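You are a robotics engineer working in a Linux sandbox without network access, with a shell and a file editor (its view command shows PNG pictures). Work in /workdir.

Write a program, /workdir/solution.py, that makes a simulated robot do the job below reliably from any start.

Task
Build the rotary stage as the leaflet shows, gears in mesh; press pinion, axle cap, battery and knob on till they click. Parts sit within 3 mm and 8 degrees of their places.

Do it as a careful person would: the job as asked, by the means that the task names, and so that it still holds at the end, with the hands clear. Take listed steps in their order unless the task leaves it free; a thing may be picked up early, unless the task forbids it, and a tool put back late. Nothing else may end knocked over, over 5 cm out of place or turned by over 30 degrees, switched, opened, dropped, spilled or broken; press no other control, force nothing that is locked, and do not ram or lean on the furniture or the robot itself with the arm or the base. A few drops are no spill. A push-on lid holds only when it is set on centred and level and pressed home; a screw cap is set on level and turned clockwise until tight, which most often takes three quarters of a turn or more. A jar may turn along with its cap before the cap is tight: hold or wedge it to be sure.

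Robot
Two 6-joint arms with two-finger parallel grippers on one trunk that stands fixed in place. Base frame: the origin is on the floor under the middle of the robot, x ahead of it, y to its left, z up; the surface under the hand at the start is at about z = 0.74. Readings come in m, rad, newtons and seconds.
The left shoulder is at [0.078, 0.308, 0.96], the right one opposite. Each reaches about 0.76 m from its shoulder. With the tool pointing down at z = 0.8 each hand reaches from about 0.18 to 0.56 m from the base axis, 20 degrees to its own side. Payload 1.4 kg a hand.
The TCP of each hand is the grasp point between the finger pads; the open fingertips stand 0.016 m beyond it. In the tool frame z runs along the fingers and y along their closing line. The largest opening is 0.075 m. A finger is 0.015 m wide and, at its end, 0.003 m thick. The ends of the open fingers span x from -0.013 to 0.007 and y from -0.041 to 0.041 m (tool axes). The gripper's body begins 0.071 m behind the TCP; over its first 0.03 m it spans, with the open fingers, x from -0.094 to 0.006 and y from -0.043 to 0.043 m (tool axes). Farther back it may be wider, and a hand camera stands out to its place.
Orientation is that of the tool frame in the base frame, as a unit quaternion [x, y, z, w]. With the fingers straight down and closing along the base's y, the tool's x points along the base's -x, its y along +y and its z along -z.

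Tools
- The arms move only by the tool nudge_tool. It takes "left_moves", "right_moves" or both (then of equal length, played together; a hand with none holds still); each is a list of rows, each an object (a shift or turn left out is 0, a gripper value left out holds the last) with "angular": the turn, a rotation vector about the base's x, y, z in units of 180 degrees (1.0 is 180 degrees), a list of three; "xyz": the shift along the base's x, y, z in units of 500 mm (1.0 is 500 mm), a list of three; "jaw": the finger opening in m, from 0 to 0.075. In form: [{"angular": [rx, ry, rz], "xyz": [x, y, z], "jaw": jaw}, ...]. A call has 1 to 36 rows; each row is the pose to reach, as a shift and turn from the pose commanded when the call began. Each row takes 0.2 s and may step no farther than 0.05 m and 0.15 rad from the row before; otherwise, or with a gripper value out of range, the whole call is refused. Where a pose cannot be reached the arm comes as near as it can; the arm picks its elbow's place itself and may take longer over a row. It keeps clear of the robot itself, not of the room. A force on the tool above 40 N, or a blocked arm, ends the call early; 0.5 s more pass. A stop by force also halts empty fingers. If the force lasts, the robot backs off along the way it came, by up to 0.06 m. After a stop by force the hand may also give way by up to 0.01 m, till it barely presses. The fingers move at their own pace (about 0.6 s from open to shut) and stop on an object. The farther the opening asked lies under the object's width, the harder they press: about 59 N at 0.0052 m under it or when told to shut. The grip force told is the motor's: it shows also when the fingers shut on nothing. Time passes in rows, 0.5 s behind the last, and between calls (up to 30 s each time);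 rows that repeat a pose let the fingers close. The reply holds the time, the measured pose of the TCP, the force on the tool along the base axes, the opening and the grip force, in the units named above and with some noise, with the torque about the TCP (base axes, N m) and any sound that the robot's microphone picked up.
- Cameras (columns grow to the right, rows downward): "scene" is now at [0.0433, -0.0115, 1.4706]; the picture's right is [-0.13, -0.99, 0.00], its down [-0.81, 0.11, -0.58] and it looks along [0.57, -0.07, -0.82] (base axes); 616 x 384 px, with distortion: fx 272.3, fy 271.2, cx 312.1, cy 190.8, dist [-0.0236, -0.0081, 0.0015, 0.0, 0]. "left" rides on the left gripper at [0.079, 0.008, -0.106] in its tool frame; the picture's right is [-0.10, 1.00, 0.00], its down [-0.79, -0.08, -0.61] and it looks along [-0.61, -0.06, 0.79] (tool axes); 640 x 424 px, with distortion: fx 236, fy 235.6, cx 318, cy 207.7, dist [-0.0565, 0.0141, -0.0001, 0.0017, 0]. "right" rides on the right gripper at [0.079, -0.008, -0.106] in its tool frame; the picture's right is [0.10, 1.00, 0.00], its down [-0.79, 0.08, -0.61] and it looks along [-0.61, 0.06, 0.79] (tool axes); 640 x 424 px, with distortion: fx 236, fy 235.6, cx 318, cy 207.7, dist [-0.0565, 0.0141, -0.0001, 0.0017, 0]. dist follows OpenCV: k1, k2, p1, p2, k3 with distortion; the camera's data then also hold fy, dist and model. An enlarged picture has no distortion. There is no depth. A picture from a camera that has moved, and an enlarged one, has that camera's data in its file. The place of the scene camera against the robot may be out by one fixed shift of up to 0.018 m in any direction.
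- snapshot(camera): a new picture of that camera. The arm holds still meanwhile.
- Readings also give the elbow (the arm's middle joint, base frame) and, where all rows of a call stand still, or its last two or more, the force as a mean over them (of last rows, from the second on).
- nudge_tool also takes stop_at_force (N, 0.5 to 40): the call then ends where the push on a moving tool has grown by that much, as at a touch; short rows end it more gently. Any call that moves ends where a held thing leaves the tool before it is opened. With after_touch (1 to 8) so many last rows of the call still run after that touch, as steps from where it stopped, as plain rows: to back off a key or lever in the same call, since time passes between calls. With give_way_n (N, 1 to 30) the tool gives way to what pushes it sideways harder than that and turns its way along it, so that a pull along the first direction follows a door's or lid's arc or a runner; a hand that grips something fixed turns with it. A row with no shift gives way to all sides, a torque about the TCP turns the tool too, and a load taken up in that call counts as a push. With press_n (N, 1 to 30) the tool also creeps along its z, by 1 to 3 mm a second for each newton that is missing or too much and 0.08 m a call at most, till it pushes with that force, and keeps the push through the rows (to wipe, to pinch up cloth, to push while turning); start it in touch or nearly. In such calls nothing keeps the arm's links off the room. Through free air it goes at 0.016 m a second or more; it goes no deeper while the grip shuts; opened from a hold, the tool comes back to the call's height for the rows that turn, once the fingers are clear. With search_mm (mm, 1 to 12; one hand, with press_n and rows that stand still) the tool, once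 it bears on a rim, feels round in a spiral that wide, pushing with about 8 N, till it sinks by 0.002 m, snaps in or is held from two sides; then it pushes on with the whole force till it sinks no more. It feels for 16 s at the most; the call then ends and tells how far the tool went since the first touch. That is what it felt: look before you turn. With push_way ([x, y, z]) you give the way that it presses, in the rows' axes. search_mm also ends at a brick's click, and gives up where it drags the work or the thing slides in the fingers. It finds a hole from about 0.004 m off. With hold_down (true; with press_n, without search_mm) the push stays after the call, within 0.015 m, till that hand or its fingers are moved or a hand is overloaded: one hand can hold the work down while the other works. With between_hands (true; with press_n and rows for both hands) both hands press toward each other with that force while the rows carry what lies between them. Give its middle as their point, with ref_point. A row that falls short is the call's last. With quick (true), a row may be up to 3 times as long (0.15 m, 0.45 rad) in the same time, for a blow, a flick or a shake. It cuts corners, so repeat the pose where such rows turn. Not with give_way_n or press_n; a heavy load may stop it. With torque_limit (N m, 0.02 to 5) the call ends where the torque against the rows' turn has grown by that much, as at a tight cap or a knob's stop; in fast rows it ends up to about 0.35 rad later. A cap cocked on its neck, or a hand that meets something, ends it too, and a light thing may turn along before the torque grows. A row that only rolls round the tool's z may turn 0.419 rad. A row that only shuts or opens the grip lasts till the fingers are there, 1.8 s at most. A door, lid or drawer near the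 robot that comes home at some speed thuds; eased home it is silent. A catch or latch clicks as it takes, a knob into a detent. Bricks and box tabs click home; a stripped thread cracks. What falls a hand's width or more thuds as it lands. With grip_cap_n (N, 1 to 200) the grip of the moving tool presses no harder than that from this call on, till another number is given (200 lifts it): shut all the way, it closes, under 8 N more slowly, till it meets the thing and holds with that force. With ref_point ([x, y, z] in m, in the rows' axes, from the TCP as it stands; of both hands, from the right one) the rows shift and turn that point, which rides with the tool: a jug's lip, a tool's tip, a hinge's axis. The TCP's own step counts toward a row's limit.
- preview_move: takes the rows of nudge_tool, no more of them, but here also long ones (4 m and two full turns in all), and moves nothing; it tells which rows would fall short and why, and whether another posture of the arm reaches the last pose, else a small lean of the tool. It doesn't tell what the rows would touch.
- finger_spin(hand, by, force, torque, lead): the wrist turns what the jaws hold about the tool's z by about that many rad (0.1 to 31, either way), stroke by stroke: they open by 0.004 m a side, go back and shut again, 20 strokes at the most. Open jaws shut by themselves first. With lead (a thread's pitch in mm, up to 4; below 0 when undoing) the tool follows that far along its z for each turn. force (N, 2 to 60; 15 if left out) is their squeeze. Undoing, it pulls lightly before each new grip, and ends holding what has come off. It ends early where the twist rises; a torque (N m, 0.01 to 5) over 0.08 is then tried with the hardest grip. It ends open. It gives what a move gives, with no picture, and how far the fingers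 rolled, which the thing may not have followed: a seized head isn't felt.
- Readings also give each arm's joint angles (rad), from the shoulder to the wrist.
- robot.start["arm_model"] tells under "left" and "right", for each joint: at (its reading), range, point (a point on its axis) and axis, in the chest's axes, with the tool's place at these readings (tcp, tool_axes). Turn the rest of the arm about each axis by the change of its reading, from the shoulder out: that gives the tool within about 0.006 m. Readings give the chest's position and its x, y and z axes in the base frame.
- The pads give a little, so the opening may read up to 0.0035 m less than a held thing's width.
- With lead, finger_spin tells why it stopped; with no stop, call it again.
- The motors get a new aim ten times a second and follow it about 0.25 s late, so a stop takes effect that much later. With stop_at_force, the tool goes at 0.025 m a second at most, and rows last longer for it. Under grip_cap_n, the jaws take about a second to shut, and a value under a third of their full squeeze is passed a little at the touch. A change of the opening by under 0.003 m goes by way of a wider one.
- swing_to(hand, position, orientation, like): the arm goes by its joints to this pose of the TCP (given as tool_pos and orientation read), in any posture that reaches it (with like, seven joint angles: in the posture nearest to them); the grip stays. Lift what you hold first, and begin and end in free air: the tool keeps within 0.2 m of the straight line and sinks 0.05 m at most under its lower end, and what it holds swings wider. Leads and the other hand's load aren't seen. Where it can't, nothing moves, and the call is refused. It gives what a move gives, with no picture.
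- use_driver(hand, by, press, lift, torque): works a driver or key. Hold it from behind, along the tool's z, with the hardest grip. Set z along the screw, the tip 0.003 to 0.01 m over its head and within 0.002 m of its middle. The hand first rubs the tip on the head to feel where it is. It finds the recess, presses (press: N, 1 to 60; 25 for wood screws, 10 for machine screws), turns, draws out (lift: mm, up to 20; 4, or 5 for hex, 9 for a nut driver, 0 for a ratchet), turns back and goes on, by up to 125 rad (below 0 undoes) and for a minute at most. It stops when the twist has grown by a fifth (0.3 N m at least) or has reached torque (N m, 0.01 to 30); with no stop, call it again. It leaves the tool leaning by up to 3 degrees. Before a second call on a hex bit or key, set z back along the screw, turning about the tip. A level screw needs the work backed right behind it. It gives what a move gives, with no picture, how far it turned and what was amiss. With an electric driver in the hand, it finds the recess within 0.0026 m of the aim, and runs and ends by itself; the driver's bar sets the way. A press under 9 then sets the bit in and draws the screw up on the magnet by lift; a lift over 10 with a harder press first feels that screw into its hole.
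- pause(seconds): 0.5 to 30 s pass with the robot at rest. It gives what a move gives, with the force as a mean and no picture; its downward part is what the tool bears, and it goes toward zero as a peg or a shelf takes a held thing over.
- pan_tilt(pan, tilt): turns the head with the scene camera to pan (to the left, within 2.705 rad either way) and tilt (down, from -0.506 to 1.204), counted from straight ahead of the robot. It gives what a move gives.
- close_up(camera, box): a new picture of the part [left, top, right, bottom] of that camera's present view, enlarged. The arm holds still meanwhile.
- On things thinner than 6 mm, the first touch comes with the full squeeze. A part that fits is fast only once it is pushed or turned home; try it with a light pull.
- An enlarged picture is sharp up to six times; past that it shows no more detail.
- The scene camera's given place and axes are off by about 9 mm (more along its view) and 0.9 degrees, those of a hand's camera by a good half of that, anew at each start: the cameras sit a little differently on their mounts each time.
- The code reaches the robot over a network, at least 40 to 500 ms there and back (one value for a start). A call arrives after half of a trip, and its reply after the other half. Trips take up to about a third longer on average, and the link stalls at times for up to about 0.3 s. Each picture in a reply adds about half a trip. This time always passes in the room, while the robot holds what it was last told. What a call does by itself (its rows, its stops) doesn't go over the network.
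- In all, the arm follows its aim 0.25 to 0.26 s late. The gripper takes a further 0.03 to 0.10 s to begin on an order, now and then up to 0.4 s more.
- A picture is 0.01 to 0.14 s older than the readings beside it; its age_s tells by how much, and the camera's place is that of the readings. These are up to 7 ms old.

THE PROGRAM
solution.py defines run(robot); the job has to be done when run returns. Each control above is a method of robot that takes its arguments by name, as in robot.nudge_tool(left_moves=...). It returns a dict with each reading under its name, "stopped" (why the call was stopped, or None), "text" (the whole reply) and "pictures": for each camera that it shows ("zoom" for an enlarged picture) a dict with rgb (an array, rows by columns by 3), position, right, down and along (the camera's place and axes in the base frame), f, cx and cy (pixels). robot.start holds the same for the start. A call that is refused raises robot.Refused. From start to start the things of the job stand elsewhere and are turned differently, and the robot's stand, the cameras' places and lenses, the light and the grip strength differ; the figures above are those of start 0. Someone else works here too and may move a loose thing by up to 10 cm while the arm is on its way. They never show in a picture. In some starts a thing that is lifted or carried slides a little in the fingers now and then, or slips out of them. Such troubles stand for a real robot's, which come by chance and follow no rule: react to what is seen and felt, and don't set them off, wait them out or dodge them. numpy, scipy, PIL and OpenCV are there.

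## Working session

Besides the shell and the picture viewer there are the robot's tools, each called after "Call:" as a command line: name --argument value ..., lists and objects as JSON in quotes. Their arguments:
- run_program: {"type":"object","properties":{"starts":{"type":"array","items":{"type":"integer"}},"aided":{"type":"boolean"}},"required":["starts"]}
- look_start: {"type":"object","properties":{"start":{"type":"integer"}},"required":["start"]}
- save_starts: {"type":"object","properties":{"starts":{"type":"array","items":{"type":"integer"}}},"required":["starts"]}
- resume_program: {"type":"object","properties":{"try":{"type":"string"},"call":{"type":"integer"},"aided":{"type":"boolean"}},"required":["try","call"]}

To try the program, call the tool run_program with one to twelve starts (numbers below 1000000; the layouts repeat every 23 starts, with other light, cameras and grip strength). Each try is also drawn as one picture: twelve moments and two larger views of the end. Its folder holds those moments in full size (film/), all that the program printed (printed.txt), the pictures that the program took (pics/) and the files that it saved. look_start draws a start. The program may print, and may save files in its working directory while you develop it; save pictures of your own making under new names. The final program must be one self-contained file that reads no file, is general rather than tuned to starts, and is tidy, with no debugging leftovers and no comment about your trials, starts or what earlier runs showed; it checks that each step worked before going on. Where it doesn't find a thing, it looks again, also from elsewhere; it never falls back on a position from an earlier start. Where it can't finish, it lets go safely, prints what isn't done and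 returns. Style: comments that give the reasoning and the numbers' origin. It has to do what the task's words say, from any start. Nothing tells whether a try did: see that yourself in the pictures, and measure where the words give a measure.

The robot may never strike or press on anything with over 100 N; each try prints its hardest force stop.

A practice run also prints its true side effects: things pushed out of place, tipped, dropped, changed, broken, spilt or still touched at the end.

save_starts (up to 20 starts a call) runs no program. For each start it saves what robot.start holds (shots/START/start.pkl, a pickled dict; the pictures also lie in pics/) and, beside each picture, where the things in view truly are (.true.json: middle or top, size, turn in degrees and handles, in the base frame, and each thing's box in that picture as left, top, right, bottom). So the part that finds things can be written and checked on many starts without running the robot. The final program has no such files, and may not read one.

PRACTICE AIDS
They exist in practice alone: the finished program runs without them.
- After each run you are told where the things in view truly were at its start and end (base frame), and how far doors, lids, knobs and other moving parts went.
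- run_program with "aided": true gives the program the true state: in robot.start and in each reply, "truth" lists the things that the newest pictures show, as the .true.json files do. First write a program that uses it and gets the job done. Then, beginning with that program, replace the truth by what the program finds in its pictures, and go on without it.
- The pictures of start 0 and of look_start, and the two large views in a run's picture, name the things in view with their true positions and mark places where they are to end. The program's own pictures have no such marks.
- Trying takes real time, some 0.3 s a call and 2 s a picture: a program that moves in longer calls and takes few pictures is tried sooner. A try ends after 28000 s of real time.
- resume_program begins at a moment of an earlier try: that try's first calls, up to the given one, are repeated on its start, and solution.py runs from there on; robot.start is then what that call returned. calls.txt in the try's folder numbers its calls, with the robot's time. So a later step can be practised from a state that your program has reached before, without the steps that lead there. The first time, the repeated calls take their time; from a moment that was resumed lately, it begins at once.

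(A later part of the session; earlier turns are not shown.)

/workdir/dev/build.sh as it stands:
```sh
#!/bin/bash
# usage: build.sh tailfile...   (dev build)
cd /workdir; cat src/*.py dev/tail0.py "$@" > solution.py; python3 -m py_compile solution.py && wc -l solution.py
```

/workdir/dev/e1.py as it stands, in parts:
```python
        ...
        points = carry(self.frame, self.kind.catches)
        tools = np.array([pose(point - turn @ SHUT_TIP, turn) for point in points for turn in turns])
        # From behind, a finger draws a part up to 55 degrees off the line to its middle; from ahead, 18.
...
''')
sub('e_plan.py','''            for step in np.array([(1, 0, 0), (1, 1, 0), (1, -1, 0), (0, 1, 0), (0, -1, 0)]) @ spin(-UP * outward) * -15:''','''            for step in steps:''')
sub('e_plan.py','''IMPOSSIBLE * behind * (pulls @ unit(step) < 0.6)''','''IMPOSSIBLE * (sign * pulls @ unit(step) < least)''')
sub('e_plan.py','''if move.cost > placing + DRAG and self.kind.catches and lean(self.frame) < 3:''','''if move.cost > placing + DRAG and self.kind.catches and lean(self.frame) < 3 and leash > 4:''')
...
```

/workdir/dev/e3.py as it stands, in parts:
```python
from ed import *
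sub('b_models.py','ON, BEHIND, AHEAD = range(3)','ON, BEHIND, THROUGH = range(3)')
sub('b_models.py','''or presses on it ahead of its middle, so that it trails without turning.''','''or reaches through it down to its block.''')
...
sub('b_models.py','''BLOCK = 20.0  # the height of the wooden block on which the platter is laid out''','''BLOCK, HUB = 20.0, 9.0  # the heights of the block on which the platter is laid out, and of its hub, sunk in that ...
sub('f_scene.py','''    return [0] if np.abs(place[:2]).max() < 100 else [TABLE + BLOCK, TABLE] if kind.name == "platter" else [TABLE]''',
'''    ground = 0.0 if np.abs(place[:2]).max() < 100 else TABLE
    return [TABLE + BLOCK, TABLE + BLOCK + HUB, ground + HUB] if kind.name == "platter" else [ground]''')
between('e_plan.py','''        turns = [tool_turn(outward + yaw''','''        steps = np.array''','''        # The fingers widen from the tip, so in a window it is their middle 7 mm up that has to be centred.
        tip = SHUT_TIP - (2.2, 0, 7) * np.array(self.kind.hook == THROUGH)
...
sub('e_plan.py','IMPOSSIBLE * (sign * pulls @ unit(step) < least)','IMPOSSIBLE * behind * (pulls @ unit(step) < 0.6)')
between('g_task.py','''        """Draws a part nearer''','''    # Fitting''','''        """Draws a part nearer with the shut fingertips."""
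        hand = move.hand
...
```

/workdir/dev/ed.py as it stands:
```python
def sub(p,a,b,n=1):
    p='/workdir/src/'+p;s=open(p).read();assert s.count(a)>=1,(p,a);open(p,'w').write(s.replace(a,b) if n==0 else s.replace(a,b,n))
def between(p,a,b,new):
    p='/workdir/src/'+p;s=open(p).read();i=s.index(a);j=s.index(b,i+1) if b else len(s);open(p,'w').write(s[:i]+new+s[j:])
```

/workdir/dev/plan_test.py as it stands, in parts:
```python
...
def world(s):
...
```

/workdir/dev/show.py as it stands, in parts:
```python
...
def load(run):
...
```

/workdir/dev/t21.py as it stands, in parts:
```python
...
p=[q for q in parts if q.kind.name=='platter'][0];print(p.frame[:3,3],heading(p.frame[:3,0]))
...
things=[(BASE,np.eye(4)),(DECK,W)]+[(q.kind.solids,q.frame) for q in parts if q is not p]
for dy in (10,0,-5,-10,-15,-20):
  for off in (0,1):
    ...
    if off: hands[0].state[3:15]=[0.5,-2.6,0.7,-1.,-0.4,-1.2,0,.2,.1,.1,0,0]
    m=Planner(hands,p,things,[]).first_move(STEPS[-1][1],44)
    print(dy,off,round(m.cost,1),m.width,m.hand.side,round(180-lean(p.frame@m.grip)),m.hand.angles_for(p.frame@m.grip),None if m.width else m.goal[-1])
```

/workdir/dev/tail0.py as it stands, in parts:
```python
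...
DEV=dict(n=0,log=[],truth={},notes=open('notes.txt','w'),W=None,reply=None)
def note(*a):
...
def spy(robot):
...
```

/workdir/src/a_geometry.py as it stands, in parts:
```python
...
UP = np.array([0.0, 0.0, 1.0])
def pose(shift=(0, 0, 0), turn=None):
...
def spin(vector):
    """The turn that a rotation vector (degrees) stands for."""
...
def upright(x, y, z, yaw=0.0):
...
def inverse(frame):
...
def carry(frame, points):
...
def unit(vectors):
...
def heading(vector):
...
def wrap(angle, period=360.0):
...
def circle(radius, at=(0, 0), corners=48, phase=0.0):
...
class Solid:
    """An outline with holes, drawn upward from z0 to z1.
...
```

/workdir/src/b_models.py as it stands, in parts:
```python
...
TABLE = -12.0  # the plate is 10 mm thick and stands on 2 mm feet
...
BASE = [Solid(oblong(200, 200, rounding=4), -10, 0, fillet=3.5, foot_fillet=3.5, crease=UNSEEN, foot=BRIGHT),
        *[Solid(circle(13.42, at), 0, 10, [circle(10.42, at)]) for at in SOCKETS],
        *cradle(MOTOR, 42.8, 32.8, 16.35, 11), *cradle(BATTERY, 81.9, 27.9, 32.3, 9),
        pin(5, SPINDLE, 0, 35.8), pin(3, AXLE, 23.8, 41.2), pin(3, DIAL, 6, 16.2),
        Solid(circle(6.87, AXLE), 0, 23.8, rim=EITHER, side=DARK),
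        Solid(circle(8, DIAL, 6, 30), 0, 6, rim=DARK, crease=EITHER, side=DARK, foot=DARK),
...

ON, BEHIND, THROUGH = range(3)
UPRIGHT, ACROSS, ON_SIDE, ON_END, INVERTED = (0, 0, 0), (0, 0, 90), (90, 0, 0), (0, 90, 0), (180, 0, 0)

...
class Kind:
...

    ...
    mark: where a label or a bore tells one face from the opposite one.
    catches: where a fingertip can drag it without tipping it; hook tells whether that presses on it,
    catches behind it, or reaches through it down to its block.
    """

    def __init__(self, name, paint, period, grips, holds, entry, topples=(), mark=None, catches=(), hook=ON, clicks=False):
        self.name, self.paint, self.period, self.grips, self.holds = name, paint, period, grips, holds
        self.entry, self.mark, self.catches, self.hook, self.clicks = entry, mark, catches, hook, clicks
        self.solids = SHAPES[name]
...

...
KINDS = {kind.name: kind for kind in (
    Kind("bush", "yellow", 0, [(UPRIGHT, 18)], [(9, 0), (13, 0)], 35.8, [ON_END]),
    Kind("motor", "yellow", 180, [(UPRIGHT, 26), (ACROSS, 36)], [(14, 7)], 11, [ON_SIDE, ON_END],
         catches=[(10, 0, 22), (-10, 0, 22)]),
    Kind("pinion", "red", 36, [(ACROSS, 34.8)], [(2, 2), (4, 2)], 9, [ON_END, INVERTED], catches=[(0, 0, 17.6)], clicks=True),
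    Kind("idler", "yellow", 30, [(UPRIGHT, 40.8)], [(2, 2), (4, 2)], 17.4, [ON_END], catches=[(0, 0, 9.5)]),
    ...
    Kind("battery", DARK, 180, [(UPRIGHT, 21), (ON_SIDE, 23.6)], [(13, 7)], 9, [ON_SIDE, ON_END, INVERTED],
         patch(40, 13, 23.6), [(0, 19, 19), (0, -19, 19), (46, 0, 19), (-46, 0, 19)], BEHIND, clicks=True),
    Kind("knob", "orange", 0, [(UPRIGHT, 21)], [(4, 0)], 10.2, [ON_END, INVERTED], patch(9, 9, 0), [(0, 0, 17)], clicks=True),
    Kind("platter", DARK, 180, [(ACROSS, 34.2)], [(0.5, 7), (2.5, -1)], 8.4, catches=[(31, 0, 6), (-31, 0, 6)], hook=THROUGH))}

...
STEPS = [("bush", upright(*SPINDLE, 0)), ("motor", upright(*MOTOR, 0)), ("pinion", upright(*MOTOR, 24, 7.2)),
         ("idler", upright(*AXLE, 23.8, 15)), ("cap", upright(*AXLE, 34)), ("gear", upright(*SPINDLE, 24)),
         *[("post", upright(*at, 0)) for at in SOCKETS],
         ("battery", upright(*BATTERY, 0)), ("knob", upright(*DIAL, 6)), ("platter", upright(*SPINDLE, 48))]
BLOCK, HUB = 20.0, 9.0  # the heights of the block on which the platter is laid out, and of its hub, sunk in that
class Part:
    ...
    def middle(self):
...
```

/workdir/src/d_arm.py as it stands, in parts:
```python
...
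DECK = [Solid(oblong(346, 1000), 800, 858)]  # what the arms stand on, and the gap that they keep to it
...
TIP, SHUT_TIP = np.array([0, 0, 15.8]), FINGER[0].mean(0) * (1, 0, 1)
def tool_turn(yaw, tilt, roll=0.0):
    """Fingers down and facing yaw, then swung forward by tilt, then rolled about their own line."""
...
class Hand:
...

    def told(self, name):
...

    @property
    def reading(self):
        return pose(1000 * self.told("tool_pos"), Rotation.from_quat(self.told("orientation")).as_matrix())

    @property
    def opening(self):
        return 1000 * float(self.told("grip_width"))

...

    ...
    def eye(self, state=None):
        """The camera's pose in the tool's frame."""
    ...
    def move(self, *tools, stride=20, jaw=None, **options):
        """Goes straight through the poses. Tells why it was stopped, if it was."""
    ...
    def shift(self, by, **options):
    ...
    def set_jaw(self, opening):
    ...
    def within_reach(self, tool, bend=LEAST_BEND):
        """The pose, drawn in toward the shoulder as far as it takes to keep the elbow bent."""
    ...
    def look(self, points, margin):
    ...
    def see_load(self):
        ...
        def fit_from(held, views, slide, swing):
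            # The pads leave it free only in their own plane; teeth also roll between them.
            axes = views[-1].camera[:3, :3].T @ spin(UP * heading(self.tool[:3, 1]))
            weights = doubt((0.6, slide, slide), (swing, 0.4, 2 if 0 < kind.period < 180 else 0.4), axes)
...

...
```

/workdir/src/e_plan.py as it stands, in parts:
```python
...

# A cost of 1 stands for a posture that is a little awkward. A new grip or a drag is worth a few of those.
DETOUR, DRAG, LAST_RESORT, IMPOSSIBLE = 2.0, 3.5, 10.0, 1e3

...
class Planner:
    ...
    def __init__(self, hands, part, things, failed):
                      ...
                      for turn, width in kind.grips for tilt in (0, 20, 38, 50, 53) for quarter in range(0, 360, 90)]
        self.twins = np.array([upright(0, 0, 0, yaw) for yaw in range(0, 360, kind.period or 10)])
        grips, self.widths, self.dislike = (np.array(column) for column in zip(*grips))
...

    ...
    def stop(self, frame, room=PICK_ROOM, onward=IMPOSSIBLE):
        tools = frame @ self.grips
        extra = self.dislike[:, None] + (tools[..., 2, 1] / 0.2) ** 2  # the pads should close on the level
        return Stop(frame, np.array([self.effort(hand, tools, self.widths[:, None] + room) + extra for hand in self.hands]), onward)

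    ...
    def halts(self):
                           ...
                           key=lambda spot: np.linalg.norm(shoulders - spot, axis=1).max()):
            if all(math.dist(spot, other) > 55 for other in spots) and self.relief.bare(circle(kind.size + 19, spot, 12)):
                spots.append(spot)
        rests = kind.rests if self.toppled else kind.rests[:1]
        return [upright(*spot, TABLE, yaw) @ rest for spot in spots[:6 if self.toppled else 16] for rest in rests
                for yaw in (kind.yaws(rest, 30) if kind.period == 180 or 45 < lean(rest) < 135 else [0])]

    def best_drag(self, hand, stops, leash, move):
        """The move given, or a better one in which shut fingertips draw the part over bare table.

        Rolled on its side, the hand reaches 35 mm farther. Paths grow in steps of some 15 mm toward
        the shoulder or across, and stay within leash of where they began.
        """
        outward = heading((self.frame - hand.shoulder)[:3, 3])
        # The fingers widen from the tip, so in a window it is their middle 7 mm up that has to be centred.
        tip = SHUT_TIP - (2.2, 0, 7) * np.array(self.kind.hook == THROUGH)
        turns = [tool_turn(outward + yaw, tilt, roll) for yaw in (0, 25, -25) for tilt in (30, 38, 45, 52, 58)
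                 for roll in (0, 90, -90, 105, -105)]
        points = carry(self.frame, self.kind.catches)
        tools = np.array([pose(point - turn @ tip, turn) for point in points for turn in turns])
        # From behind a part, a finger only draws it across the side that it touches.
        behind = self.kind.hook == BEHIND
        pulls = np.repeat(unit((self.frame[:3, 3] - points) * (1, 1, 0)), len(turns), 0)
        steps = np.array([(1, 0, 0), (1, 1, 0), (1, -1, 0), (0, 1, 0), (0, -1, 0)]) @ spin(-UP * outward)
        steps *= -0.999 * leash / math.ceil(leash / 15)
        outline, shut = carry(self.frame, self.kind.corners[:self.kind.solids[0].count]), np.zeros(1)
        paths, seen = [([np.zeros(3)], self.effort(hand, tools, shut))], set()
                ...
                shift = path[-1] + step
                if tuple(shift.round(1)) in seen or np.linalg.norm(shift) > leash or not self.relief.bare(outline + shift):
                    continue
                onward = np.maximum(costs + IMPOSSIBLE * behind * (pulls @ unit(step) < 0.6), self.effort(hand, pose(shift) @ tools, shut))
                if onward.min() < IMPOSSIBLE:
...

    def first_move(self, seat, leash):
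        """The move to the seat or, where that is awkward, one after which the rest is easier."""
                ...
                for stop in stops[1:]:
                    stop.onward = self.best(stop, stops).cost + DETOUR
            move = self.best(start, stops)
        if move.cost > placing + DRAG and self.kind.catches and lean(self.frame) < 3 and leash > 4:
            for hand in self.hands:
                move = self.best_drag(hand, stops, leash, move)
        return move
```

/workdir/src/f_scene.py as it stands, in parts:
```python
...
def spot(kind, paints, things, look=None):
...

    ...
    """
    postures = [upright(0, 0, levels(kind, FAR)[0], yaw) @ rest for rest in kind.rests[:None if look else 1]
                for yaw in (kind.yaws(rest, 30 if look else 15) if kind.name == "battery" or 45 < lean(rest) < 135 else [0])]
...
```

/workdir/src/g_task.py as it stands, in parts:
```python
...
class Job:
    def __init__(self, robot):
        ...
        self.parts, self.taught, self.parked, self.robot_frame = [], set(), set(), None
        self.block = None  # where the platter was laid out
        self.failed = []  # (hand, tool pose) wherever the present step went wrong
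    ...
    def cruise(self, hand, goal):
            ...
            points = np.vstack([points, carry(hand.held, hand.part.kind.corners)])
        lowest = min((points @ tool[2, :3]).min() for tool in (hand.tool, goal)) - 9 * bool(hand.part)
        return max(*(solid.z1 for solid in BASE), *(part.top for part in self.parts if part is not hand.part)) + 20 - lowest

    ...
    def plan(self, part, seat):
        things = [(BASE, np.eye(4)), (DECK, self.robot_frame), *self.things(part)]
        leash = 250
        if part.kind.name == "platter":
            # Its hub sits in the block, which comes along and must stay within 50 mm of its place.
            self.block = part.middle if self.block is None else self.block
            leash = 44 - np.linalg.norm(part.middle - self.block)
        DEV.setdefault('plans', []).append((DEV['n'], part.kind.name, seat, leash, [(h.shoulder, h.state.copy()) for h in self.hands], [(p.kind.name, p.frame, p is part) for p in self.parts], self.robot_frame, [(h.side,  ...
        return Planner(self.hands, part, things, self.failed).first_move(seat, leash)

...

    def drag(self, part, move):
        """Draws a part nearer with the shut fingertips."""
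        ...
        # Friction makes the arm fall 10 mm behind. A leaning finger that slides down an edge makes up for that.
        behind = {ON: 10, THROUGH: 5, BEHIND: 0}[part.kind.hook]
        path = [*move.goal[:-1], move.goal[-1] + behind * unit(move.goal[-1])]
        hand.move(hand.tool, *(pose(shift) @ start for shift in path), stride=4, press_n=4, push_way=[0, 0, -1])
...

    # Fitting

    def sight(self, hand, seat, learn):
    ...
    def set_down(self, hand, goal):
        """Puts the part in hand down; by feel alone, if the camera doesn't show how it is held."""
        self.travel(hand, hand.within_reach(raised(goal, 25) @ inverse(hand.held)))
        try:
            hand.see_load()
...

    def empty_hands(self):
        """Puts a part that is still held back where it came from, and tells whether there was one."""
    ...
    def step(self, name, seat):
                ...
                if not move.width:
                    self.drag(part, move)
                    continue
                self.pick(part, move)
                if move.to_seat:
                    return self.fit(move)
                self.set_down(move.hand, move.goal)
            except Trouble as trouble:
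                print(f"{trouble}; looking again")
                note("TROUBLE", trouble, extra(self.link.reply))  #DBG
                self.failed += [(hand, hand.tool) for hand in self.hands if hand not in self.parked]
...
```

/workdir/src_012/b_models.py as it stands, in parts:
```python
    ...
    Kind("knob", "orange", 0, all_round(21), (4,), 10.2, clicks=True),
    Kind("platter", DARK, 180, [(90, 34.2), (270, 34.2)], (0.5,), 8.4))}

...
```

```bash
cd /workdir; rm -rf src_023; cp -r src src_023; cd dev; cat > e4.py <<'E'
from ed import *
sub('b_models.py','ON, BEHIND, THROUGH = range(3)\n','')
between('b_models.py','''    catches: where a fingertip''','''    """

    def __init__(self, name''','''    catches: where a fingertip can drag it without tipping it, pressing on it or else from behind.
''')
sub('b_models.py','catches=(), hook=ON, clicks=False):','catches=(), behind=False, clicks=False):')
sub('b_models.py','self.hook, self.clicks = entry, mark, catches, hook, clicks','self.behind, self.clicks = entry, mark, catches, behind, clicks')
sub('b_models.py','(-46, 0, 19)], BEHIND, clicks=True)','(-46, 0, 19)], behind=True, clicks=True)')
sub('b_models.py',''', 8.4, catches=[(31, 0, 6), (-31, 0, 6)], hook=THROUGH))}''',''', 8.4))}''')
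sub('e_plan.py','''        # The fingers widen from the tip, so in a window it is their middle 7 mm up that has to be centred.
        tip = SHUT_TIP - (2.2, 0, 7) * np.array(self.kind.hook == THROUGH)
''','')
sub('e_plan.py','pose(point - turn @ tip, turn)','pose(point - turn @ SHUT_TIP, turn)')
sub('e_plan.py','''        behind = self.kind.hook == BEHIND
''','')
sub('e_plan.py','IMPOSSIBLE * behind *','IMPOSSIBLE * self.kind.behind *')
sub('e_plan.py','''.T @ spin''','''.T @ spin''') if 0 else 0
sub('e_plan.py','''@ spin(-UP * outward)
        steps *= -0.999 * leash / math.ceil(leash / 15)
''','''@ spin(-UP * outward) * -15
''')
sub('e_plan.py','np.linalg.norm(shift) > leash or','np.linalg.norm(shift) > 250 or')
sub('e_plan.py','''Paths grow in steps of some 15 mm toward
        the shoulder or across, and stay within leash of where they began.''','''Paths grow in steps of 15 mm toward the
        shoulder or across.''')
sub('e_plan.py','def best_drag(self, hand, stops, leash, move)','def best_drag(self, hand, stops, move)')
sub('e_plan.py','def first_move(self, seat, leash)','def first_move(self, seat)')
sub('e_plan.py',' and leash > 4:',':')
sub('e_plan.py','self.best_drag(hand, stops, leash, move)','self.best_drag(hand, stops, move)')
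sub('e_plan.py','''        self.twins =''','''        if kind.name == "platter":
            grips += [(upright(0, 0, 0, yaw) @ pose(RIM_TIP, tool_turn(0, RIM_TILT, roll)) @ pose(-TIP), RIM_SPAN, 0.0)
                      for yaw in range(0, 180, 10) for roll in (90, -90)]
        self.twins =''')
sub('e_plan.py','''        extra = self.dislike[:, None] + (tools[..., 2, 1] / 0.2) ** 2  # the pads should close on the level
''','''        # The pads should close on the level, except on the platter's rim.
        extra = self.dislike[:, None] + (self.widths[:, None] != RIM_SPAN) * (tools[..., 2, 1] / 0.2) ** 2
''')
sub('e_plan.py','''
# A cost of 1''','''
# Rolled on its side, the hand can take the platter by the rim, which is in reach 100 mm sooner than the
# bar between its windows. At this tilt the gripper just clears the table. With the fingertips' middle at
# this place in the platter's frame, the pads overlap the rim by 12 mm and touch it when so far apart.
RIM_TILT, RIM_TIP, RIM_SPAN = 58, (-70.4, 0, 0.8), 16.8

# A cost of 1''')
sub('e_plan.py','circle(kind.size + 19, spot, 12)','circle(min(kind.size + 19, 90), spot, 12)')
sub('e_plan.py','return [upright(*spot, TABLE, yaw) @ rest for','return [upright(*spot, levels(kind, FAR)[0], yaw) @ rest for')
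between('g_task.py','''        leash = 250''','''        DEV.setdefault''','''        if part.kind.name == "platter":
            if self.block is None or part.frame[2, 3] > TABLE + BLOCK - 4:
                self.block = [Solid(circle(64, part.middle[:2]), TABLE, TABLE + BLOCK)]  # it is 90 mm square
            things.append((self.block, np.eye(4)))
''')
sub('g_task.py','seat, leash, [(h','seat, [(h')
sub('g_task.py','.first_move(seat, leash)','.first_move(seat)')
sub('g_task.py','''        behind = {ON: 10, THROUGH: 5, BEHIND: 0}[part.kind.hook]
        path = [*move.goal[:-1], move.goal[-1] + behind * unit(move.goal[-1])]''','''        path = [*move.goal[:-1], move.goal[-1] + (0 if part.kind.behind else 10) * unit(move.goal[-1])]''')
sub('g_task.py','''    # Fitting
''','''    def fetch(self, part, move):
        """Takes the platter by its rim and lays it down nearer.

        As it is lifted it swings into line with the pads and hangs 85 mm down. So its far edge meets the
        table first, and the open lower finger then lets it down onto its hub.
        """
        hand, jaw, goal = move.hand, move.width + PICK_ROOM, move.goal @ move.grip
        self.close_in(hand, part, move.grip @ pose(-22 * UP), jaw, height_slack=2.5)
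        hand.move(part.frame @ move.grip, stride=8)
        note("  at rim", hand.told("ft_force"), (hand.tool - part.frame @ move.grip)[:3, 3])  #DBG
        hand.set_jaw(0)
        note("  gripped", round(hand.opening, 1), hand.told("ft_force"))  #DBG
        try:
            hand.shift(50 * UP, stride=8)
            hand.part, hand.width = part, part.kind.solids[0].z1
            hand.held = pose((0, 0, TIP[2] + part.kind.size - 15), spin(ON_SIDE)) @ pose(-part.kind.middle)
            note("  lifted", round(hand.opening, 1), hand.told("ft_force"))  #DBG
            hand.check_grip()
            self.travel(hand, raised(goal, 80))
            note("  carried", round(hand.opening, 1), hand.told("ft_force"))  #DBG
            hand.check_grip()
            hand.move(raised(goal, 55), stride=8)
            note("  lowered", round(hand.opening, 1), hand.told("ft_force"))  #DBG
        finally:
            hand.part = None
            hand.set_jaw(jaw)
        hand.move(goal, stride=8)
        note("  laid", round(hand.opening, 1), hand.told("ft_force"))  #DBG
        hand.move(goal @ pose(-55 * UP), stride=8)

    # Fitting
''')
sub('g_task.py','''                    self.drag(part, move)
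                    continue
                self.pick(part, move)
                if move.to_seat:
                    return self.fit(move)
                self.set_down(move.hand, move.goal)
''','''                    self.drag(part, move)
                elif move.width == RIM_SPAN:
                    self.fetch(part, move)
                else:
                    self.pick(part, move)
                    if move.to_seat:
                        return self.fit(move)
                    self.set_down(move.hand, move.goal)
''')
sub('g_task.py','# where the platter was laid out','# on which the platter was laid out')
sub('f_scene.py','''    postures = [upright(0, 0, levels(kind, FAR)[0], yaw) @ rest for rest in kind.rests[:None if look else 1]''','''    postures = [upright(0, 0, levels(kind, FAR)[0], yaw) @ rest for rest in kind.rests[:None if look else 1]''')
E
python3 e4.py; sed -i 's/first_move(seat,(44 if k==0 else 0) if name==.platter. else 250)/first_move(seat)/' plan_test.py; sed -i 's/STEPS\[-1\]\[1\],44/STEPS[-1][1]/; s/None if m.width else m.goal\[-1\])/m.goal[:3,3],heading(m.goal[:3,0]),m.hand.angles_for(m.goal@m.grip))/; s/^things=\(.*\)$/things=\1+[([Solid(circle(64,p.middle[:2]),-12,8)],np.eye(4))]/; s/(10,0,-5,-10,-15,-20)/(0,-20,-50)/' t21.py; time python3 t21.py
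```

```text
[ 294.86 -467.4  -752.  ] [ 294.86 -467.4  -752.  ] [array([  40.31, -637.1 ,  208.  ]), array([ 464.57, -212.84,  208.  ])]
[-253.85   45.96    8.  ] 9.000000000000002
0 0 4.4 16.8 left 58 [-15.08  69.09  59.45  -6.07  -9.25  84.16] [ 195. -105.    8.] -60.00000000000002 [-38.79  52.83  92.3   -6.8  -44.81  51.63]
0 1 4.4 16.8 left 58 [-15.58  70.73  58.49  -5.1   -8.85  85.36] [ 195. -105.    8.] -60.00000000000002 [-39.29  54.47  91.34  -5.83 -44.41  52.83]
-20 0 4.4 16.8 left 58 [-16.13  72.8   51.22  -1.63  -8.36  84.73] [ 195. -105.    8.] -60.00000000000002 [-39.07  55.41  86.12  -3.41 -44.62  51.92]
-20 1 4.4 16.8 left 58 [-16.63  74.44  50.26  -0.66  -7.96  85.93] [ 195. -105.    8.] -60.00000000000002 [-39.57  57.05  85.16  -2.44 -44.22  53.12]
-50 0 4.4 16.8 right 58 [ 34.13  76.51  42.75   4.39 -16.97  79.01] [195.  15.   8.] -60.00000000000002 [ 42.71  48.94  94.94  48.24 -57.18 -14.33]
-50 1 4.4 16.8 right 58 [ 34.13  76.51  42.75   4.39 -16.97  79.01] [195.  15.   8.] -60.00000000000002 [ 42.71  48.94  94.94  48.24 -57.18 -14.33]
real	0m3.044s
user	0m2.893s
sys	0m0.220s
```

```bash
cd /workdir/dev; cat > e5.py <<'E'
from ed import *
between('g_task.py','''    def fetch(self''','''    # Fitting''','')
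sub('g_task.py','''    def drag(self, part, move):''','''    def pick_by_rim(self, part, move):
        """Slides the fingers over the platter's rim. As it is lifted, it swings into line with the pads."""
        hand = move.hand
        self.close_in(hand, part, move.grip @ pose(-22 * UP), move.width + PICK_ROOM, height_slack=2.5)
        hand.move(part.frame @ move.grip, stride=8)
        note("  at rim", hand.told("ft_force"), (hand.tool - part.frame @ move.grip)[:3, 3])  #DBG
        hand.set_jaw(0)
        note("  gripped", round(hand.opening, 1), hand.told("ft_force"))  #DBG
        hand.part, hand.held, hand.width = part, inverse(move.grip), part.kind.height
        hand.shift(hand.dangle * UP, stride=8)
        note("  lifted", round(hand.opening, 1), hand.told("ft_force"))  #DBG
        hand.check_grip()

    def drag(self, part, move):''')
sub('g_task.py','''        self.travel(hand, hand.within_reach(raised(goal, 25) @ inverse(hand.held)))
        try:''','''        self.travel(hand, hand.within_reach(raised(goal, 25 + hand.dangle) @ inverse(hand.held)))
        if hand.dangle:
            return self.lay_down(hand, goal @ inverse(hand.held))
        try:''')
sub('g_task.py','''    def empty_hands(self):''','''    def lay_down(self, hand, tool):
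        """Rests the hanging platter's far edge on the table, and lets it down on the open lower finger."""
        note("  carried", round(hand.opening, 1), hand.told("ft_force"))  #DBG
        hand.check_grip()
        hand.move(raised(tool, 55), stride=8)
        note("  lowered", round(hand.opening, 1), hand.told("ft_force"))  #DBG
        hand.part = None
        hand.set_jaw(RIM_SPAN + PICK_ROOM)
        hand.move(tool, stride=8)
        note("  laid", round(hand.opening, 1), hand.told("ft_force"))  #DBG
        hand.move(tool @ pose(-55 * UP), stride=8)

    def empty_hands(self):''')
sub('g_task.py','''                elif move.width == RIM_SPAN:
                    self.fetch(part, move)
                else:
                    self.pick(part, move)
                    if move.to_seat:
                        return self.fit(move)
                    self.set_down(move.hand, move.goal)
''','''                    continue
                if move.width == RIM_SPAN:
                    self.pick_by_rim(part, move)
                else:
                    self.pick(part, move)
                if move.to_seat:
                    return self.fit(move)
                self.set_down(move.hand, move.goal)
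''')
sub('g_task.py',' - 9 * bool(hand.part)\n',' - 9 * bool(hand.part) - hand.dangle\n')
sub('d_arm.py','''    @property
    def tool(self):''','''    @property
    def dangle(self):
        """How far the load hangs lower than it lay. Only the platter does, when held by its 8 mm rim."""
        return 85 * bool(self.part and self.width < 10)

    @property
    def tool(self):''')
sub('e_plan.py','''stop.onward = self.best(stop, stops).cost + DETOUR''','''stop.onward = self.best(stop, stops).cost + DETOUR + np.linalg.norm((stop.frame - self.frame)[:3, 3]) / 500''')
E
python3 e5.py; python3 t21.py; cat > tail_exp.py <<'E'
def _run(robot):
    robot=spy(robot);job=Job(robot);job.survey()
    def report():
        for t in DEV['seen']:
            if 'platter' in t['name']: note('TRUE',t['name'],carry(DEV['W'],1e3*np.array(t['centre'])),round(wrap(t['yaw']+heading(DEV['W'][:3,0]))),t['tilt'])
    name,seat=STEPS[-1];things=job.things
    job.things=lambda but=None:[(p.kind.solids,p.frame) for p in job.parts if p is not but]
    for k in range(4):
        try:
            part=job.loose(name)[0];move=job.approach(part,seat,job.plan(part,seat));report()
            if move.width==RIM_SPAN:
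                job.pick_by_rim(part,move);move.hand.look(part.middle,300);job.head.look(part.middle,170);report();job.set_down(move.hand,move.goal);job.head.look(move.goal[:3,3],170);report()
            else:
                job.pick(part,move);h=move.hand;h.shift(UP*20);h.look(part.middle,200);report();h.see_load();job.set_down(h,part.frame);break
        except Trouble as t:
            note('TROUBLE',t,extra(job.link.reply));job.failed += [(h,h.tool) for h in job.hands if h not in job.parked];job.empty_hands()
        job.survey()
E
python3 - <<'E'
from plan_test import *
for s in (0,10):
    hands,parts,W=world(s);p=[q for q in parts if q.kind.name=='platter'][0]
    m=Planner(hands,p,[(BASE,np.eye(4)),(DECK,W),([Solid(circle(64,p.middle[:2]),-12,8)],np.eye(4))]+[(q.kind.solids,q.frame) for q in parts if q is not p],[]).first_move(STEPS[-1][1]);print(s,m.cost,m.width,m.goal[:3,3])
E
```

```text
[ 294.86 -467.4  -752.  ] [ 294.86 -467.4  -752.  ] [array([  40.31, -637.1 ,  208.  ]), array([ 464.57, -212.84,  208.  ])]
[-253.85   45.96    8.  ] 9.000000000000002
0 0 5.3 16.8 left 58 [-20.27  66.96  64.12  -8.09 -13.29 -98.49] [195.  75.   8.] 0.0 [-67.18  69.03  59.12  -4.13  18.68 -77.81]
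0 1 5.3 16.8 left 58 [-20.77  68.6   63.16  -7.12 -12.89 -97.29] [195.  75.   8.] 0.0 [-67.68  70.67  58.16  -3.16  19.08 -76.61]
-20 0 5.3 16.8 left 58 [-21.17  70.51  56.15  -3.78 -12.54 -97.99] [195.  75.   8.] 0.0 [-66.39  73.04  50.25   0.57  18.02 -78.27]
-20 1 5.3 16.8 left 58 [-21.67  72.15  55.19  -2.81 -12.14 -96.79] [195.  75.   8.] 0.0 [-66.89  74.68  49.29   1.54  18.42 -77.07]
-50 0 5.3 16.8 right 58 [ 34.13  76.51  42.75   4.39 -16.97  79.01] [195.  75.   8.] -30.000000000000004 [ 30.27  39.34 139.58 -41.27 -44.18  52.6 ]
-50 1 5.3 16.8 right 58 [ 34.13  76.51  42.75   4.39 -16.97  79.01] [195.  75.   8.] -30.000000000000004 [ 30.27  39.34 139.58 -41.27 -44.18  52.6 ]
0 5.331162548370179 16.8 [-195.  -90.    8.]
10 1001.159883366981 16.8 [ 0.  0. 48.]
```

```bash
cd /workdir/dev; cat >> t21.py <<'E'
hands[0].state[:]=0
P=Planner(hands,p,things,[]);start=P.stop(p.frame);seat=P.stop(STEPS[-1][1],RELEASE_ROOM,0);seat.least[:,P.for_seat:]=IMPOSSIBLE
for h in P.halts():
    s=P.stop(h);a=(start.least+s.least).min();b=(s.least+seat.least).min()
    if a+b<8 or h[0,3]<0: print(h[:2,3],round(heading(h[:3,0])),round(a,1),round(b,1))
E
python3 t21.py | tail -n +9
```

```text
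[ 195. -105.] 60 2.6 0.2
[ 195. -105.] 90 2.4 0.2
[ 195. -105.] 120 2.2 0.2
[ 195. -105.] 150 2.2 0.2
[195. -45.] 0 2.2 0.2
[195. -45.] 30 2.8 0.2
[195. -45.] 60 2.4 0.2
[195. -45.] 90 2.3 0.2
[195. -45.] 120 2.5 0.2
[195. -45.] 150 2.2 0.2
[-195. -105.] 0 2.2 1.4
[-195. -105.] 30 2.2 1.4
[-195. -105.] 60 2.3 1.4
[-195. -105.] 90 1002.8 30.4
[-195. -105.] 120 2.5 1001.1
[-195. -105.] 150 2.2 1.4
[195.  15.] 0 2.2 0.2
[195.  15.] 30 2.4 0.2
[195.  15.] 60 2.4 0.2
[195.  15.] 90 2.4 0.2
[195.  15.] 120 2.2 0.2
[195.  15.] 150 2.2 0.2
[195.  75.] 0 2.2 0.2
[195.  75.] 30 2.4 0.2
[195.  75.] 60 2.4 0.2
[195.  75.] 120 2.3 0.2
[195.  75.] 150 2.2 0.2
[195. 135.] 0 2.3 0.4
[195. 135.] 30 2.4 0.4
[195. 135.] 60 2.4 0.4
[195. 135.] 120 2.3 0.2
[195. 135.] 150 2.2 0.2
```

```bash
cd /workdir/dev; python3 - <<'E'
from ed import *
sub('e_plan.py','''                    stop.onward = self.best(stop, stops).cost + DETOUR + np.linalg.norm((stop.frame - self.frame)[:3, 3]) / 500''','''                    # The platter had better not be carried across the stage by its rim.
                    across = self.kind.name == "platter" and stop.frame[0, 3] * self.frame[0, 3] < 0
                    stop.onward = self.best(stop, stops).cost + DETOUR * (1 + across)''')
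E
python3 t21.py | head -5; cat > tail_exp.py <<'E'
def _run(robot):
    robot=spy(robot);job=Job(robot)
    if DEV['W'] is None: DEV['W']=pickle.loads(bytes.fromhex(WHEX))
    for name,seat in STEPS[:-1]:
        job.parts.append(Part(KINDS[name],seat));job.parts[-1].seated=True
    def report():
        for t in DEV['seen']:
            if 'platter' in t['name']: note('TRUE',t['name'],carry(DEV['W'],1e3*np.array(t['centre'])),round(wrap(t['yaw']+heading(DEV['W'][:3,0]))),t['tilt'])
    rim,lay=job.pick_by_rim,job.lay_down
    def rim2(part,move): rim(part,move);move.hand.look(part.middle,300);report();job.head.look(part.middle,170)
    def lay2(hand,tool): lay(hand,tool);hand.look(carry(tool,TIP),300);report()
    job.pick_by_rim,job.lay_down=rim2,lay2
    job.step(*STEPS[-1])
E
python3 -c "
import pickle;print('WHEX=',repr(pickle.dumps(pickle.load(open('../runs/019_start79/log.pkl','rb'))['W']).hex()))" >> tail_exp.py; ./build.sh dev/tail_exp.py; sed -n '403,412p' ../runs/019_start79/calls.txt; grep -n "knob" ../runs/019_start92/notes.txt | tail -2;  grep "\[4[34]" ../runs/019_start92/notes.txt | tail -3| cut -c1-100; sed -n '436,446p' ../runs/019_start92/calls.txt
```

```text
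[ 294.86 -467.4  -752.  ] [ 294.86 -467.4  -752.  ] [array([  40.31, -637.1 ,  208.  ]), array([ 464.57, -212.84,  208.  ])]
[-253.85   45.96    8.  ] 9.000000000000002
0 0 5.6 16.8 left 58 [-11.34  73.24  49.63   1.64 -20.72  76.32] [-195. -105.    8.] 0.0 [ -2.73  52.33  96.72 -18.86 -34.78  64.28]
0 1 5.6 16.8 left 58 [-11.84  74.88  48.67   2.61 -20.32  77.52] [-195. -105.    8.] 0.0 [ -3.23  53.97  95.76 -17.89 -34.38  65.48]
-20 0 5.9 16.8 left 58 [-25.44  71.03  55.26  -4.29  -0.47 -90.3 ] [-195. -105.    8.] 0.0 [-20.68  49.02 110.12 -36.33 -12.11 -97.71]
1975 solution.py
403 716.0 s nudge_tool
404 716.3 s close_up
405 721.9 s nudge_tool
406 725.9 s nudge_tool
407 726.4 s close_up
408 727.0 s close_up
409 727.5 s close_up
410 728.0 s close_up
411 728.6 s close_up
412 730.9 s close_up
284:[415]   locate knob 0.75 moved [-0.2  0.4 -1.2] yaw 0.0 lean 0
308:[438]   inspect knob 0.79 65.0 [0.2 0.4 1. ] [ 0.   0.2 -0. ]
[438]       truth-est [ 0.2 -0.2  0. ] tilt 0 yaw -124.0
[445] platter right tilt 45 width 0 cost 7.9 goal [ 18.3 -38.3   0. ] 2 angles [ 27.4  74.9  36.6  2
[448]   locate platter 0.99 moved [-2.4 -1.1  0.4] yaw 24.1 lean 0
436 694.5 s nudge_tool
437 696.0 s nudge_tool
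438 696.2 s close_up
439 701.5 s nudge_tool
440 705.3 s nudge_tool
441 705.6 s close_up
442 706.0 s close_up
443 706.2 s close_up
444 706.5 s close_up
445 706.7 s close_up
446 713.8 s nudge_tool
```

```bash
cd /workdir; ls; wc -l src/*.py; cat dev/tail_exp.py; cat dev/tail0.py; cat dev/build.sh
```

```text
__pycache__
dev
pics
runs
shots
solution.py
src
src_012
src_023
start0
   230 src/a_geometry.py
   161 src/b_models.py
   176 src/c_vision.py
   364 src/d_arm.py
   221 src/e_plan.py
   270 src/f_scene.py
   480 src/g_task.py
  1902 total
def _run(robot):
    robot=spy(robot);job=Job(robot)
    if DEV['W'] is None: DEV['W']=pickle.loads(bytes.fromhex(WHEX))
    for name,seat in STEPS[:-1]:
        job.parts.append(Part(KINDS[name],seat));job.parts[-1].seated=True
    def report():
        for t in DEV['seen']:
            if 'platter' in t['name']: note('TRUE',t['name'],carry(DEV['W'],1e3*np.array(t['centre'])),round(wrap(t['yaw']+heading(DEV['W'][:3,0]))),t['tilt'])
    rim,lay=job.pick_by_rim,job.lay_down
    def rim2(part,move): rim(part,move);move.hand.look(part.middle,300);report();job.head.look(part.middle,170)
    def lay2(hand,tool): lay(hand,tool);hand.look(carry(tool,TIP),300);report()
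    job.pick_by_rim,job.lay_down=rim2,lay2
    job.step(*STEPS[-1])
WHEX= '8004950b010000000000008c166e756d70792e5f636f72652e6d756c74696172726179948c0c5f7265636f6e7374727563749493948c056e756d7079948c076e6461727261799493944b0085944301629487945294284b014b044b04869468038c0564747970659493948c02663894898887945294284b038c013c944e4e4e4affffffff4affffffff4b00749462894380cc3b7f669ea0e6bfcd3b7f669ea0e6bf000000000000008033a07a02d16d7240cd3b7f669ea0e63fcc3b7f669ea0e6bf0000000000000000b442537f5c367dc000000000000000000000000000000080000000000000f03f00000000008087c0000000000000000000000000000000000000000000000000000000000000f03f947494622e'


# ---- development only
import pickle, traceback, time
np.set_printoptions(precision=1, suppress=True, linewidth=200)
NAMES={'roller post':'post','brass bush':'bush','gear motor':'motor','yellow idler gear':'idler','blue drive gear':'gear','stage platter':'platter','red pinion':'pinion','axle cap':'cap','stage battery':'battery','speed knob':'knob'}
DEV=dict(n=0,log=[],truth={},notes=open('notes.txt','w'),W=None,reply=None)
def note(*a):
    if a!=('',): print(f"[{DEV['n']}]",*a,file=DEV['notes'],flush=True)
def extra(r):
    keys=('t:','left_','right_','chest','head pan','left joints','right joints','stops so far','truth')
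    return ' / '.join(l for l in r['text'].split('\n') if l and not l.startswith(keys))[:200]
def true_of(name,at):
    c=[t for t in DEV.get('seen',[]) if NAMES.get(t['name'])==name]
    if c and DEV['W'] is not None:
        return min(c,key=lambda t:np.linalg.norm(carry(DEV['W'],1e3*np.array(t['centre']))-at))
def truth_note(job,part,now):
    t=true_of(part.kind.name,now[:3,3])
    if t:
        p=carry(DEV['W'],1e3*np.array(t['centre']));p[2]=1e3*t['foot_top_z'][0]-752+9*(part.kind.name=='platter')
        note('      truth-est',p-now[:3,3],'tilt',t['tilt'],'yaw',round(wrap(t['yaw']+heading(DEV['W'][:3,0])),1))
def survey_note(job):
    now=[(p.kind.name,p.frame) for p in job.parts if not p.seated];old=DEV.get('old')
    for n,f in now:
        if old is None or min([np.linalg.norm(f[:3,3]-g[:3,3]) for m,g in old if m==n],default=99)>8: note('  survey',n,f[:3,3],'yaw',round(heading(f[:3,0])),'lean',round(lean(f)))
    DEV['old']=now;dump()
class Spy:
    def __init__(s,robot): s.robot=robot;s.start=robot.start;s.Refused=robot.Refused;DEV['log'].append(('start',{},s.slim(robot.start)))
    def slim(s,r): return {k:({c:{a:b for a,b in p.items() if a!='rgb'} for c,p in v.items()} if k=='pictures' else v) for k,v in r.items() if k!='text'}
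    def __getattr__(s,name):
        def call(**k):
            if DEV['n']>DEV.get('cap',800): raise RuntimeError('call cap')
            r=getattr(s.robot,name)(**k);DEV['n']+=1;DEV['log'].append((name,k,s.slim(r)))
            if r.get('pictures') and 'truth' in r: DEV['seen']=r['truth']
            if r.get('heard') or r.get('stopped') or any('out of reach' in key for key in r): note('   !!',name,extra(r))
            return r
        return call
def spy(robot):
    for t in robot.start.get('truth',[]):
        if t['name']=='stage base': DEV['W']=inverse(upright(t['centre'][0]*1e3,t['centre'][1]*1e3,752,t['yaw']))
    return Spy(robot)
_fit=Fit.__init__
def _keep(self,views,solids,prior,weights,pivot,reaches,others=(),begin=None,step=1.5):
    _fit(self,views,solids,prior,weights,pivot,reaches,others,begin,step)
    if hasattr(self,'marks'):
        DEV.setdefault('fits',[]).append(dict(n=getattr(views[0],'n',DEV['n']),frame=self.frame,prior=prior,share=self.share,found=self.found,pts=carry(self.frame,self.marks[:,:3]).astype(np.float32),good=self.good,kind=next((k for k,v in SHAPES.items() if v is solids),'base' if solids is BASE else 'other')))
Fit.__init__=_keep
_view=View.__init__
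def _v(self,p):
    for v in DEV.get('live',[]): DEV['cams'][v.n]=v.camera
    _view(self,p);self.n=DEV['n'];DEV['live']=DEV.get('live',[])[-4:]+[self];DEV.setdefault('cams',{})[self.n]=self.camera
View.__init__=_v
def dump(): pickle.dump(dict(log=DEV['log'],fits=DEV.get('fits',[]),cams={**DEV.get('cams',{}),**{v.n:v.camera for v in DEV.get('live',[])}},W=DEV['W'],plans=DEV.get('plans')),open('log.pkl','wb'))
_run=run
def run(robot):
    try: _run(robot)
    except Exception:
        note(traceback.format_exc());print(traceback.format_exc()[-600:])
    dump()
#!/bin/bash
# usage: build.sh tailfile...   (dev build)
cd /workdir; cat src/*.py dev/tail0.py "$@" > solution.py; python3 -m py_compile solution.py && wc -l solution.py
```

Call:
resume_program --try "019_start79" --call 406 --aided true

```text
start 79: the program ran to its end; ended at 726 s after 0 calls; force stops 0; side effects: none; picture: runs/024_start79/film.png
truly, at the start (base frame, m): roller post middle [0.497, 0.069, 0.764], turned -47.0 degrees; roller post middle [0.593, 0.077, 0.764], turned 13.0 degrees; roller post middle [0.69, 0.203, 0.764], turned -129.0 degrees; brass bush middle [0.634, 0.185, 0.752], turned -118.0 degrees; gear motor middle [0.223, -0.328, 0.756], turned -138.0 degrees; yellow idler gear middle [0.355, -0.205, 0.745], turned 168.0 degrees; blue drive gear middle [0.55, -0.392, 0.752], turned -24.0 degrees; stage platter middle [0.751, 0.025, 0.759], turned -126.0 degrees; red pinion middle [0.453, 0.003, 0.749], turned -86.0 degrees; axle cap middle [0.302, -0.233, 0.746], turned -122.0 degrees; stage battery middle [0.342, -0.449, 0.752], turned -141.0 degrees; speed knob middle [0.428, -0.24, 0.748], turned -93.0 degrees; stage base middle [0.539, -0.122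, 0.767], turned -135.0 degrees
truly, at the end (base frame, m): roller post middle [0.585, -0.176, 0.776], turned -68.0 degrees; roller post middle [0.569, -0.059, 0.776], turned 43.0 degrees; roller post middle [0.469, -0.119, 0.776], turned 152.0 degrees; brass bush middle [0.54, -0.123, 0.764], turned -117.0 degrees; gear motor middle [0.494, -0.165, 0.768], turned 45.0 degrees; yellow idler gear middle [0.525, -0.175, 0.781], turned -164.0 degrees; blue drive gear middle [0.54, -0.122, 0.788], turned 151.0 degrees; stage platter middle [0.751, 0.025, 0.759], turned -126.0 degrees; red pinion middle [0.494, -0.165, 0.785], turned -27.0 degrees; axle cap middle [0.525, -0.175, 0.792], turned 126.0 degrees; stage battery middle [0.507, -0.05, 0.764], turned -135.0 degrees; speed knob middle [0.428, -0.122, 0.767], turned 17.0 degrees; gelatin box middle [0.087, -0.716, 0.755], turned -127.0 degrees; bouillon box middle [0.013, -0.642, 0.756], turned -141.0 degrees; beech test block middle [-0.058, -0.571, 0.757], turned -130.0 degrees
_run(robot)
         ~~~~^^^^^^^
  File "solution.py", line 1963, in _run
    robot=spy(robot);job=Job(robot)
                         ~~~^^^^^^^
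  File "solution.py", line 1444, in __init__
    self.head, self.hands = Head(self.link), [Hand(self.link, side) for side in SHOULDERS]
                                              ~~~~^^^^^^^^^^^^^^^^^
  File "solution.py", line 677, in __init__
    self.given_mount = inverse(self.reading) @ camera_pose(link.robot.start["pictures"][side])
                                                           ~~~~~~~~~~~~~~~~~~~~~~~~~~~~^^^^^^
KeyError: 'left'
```

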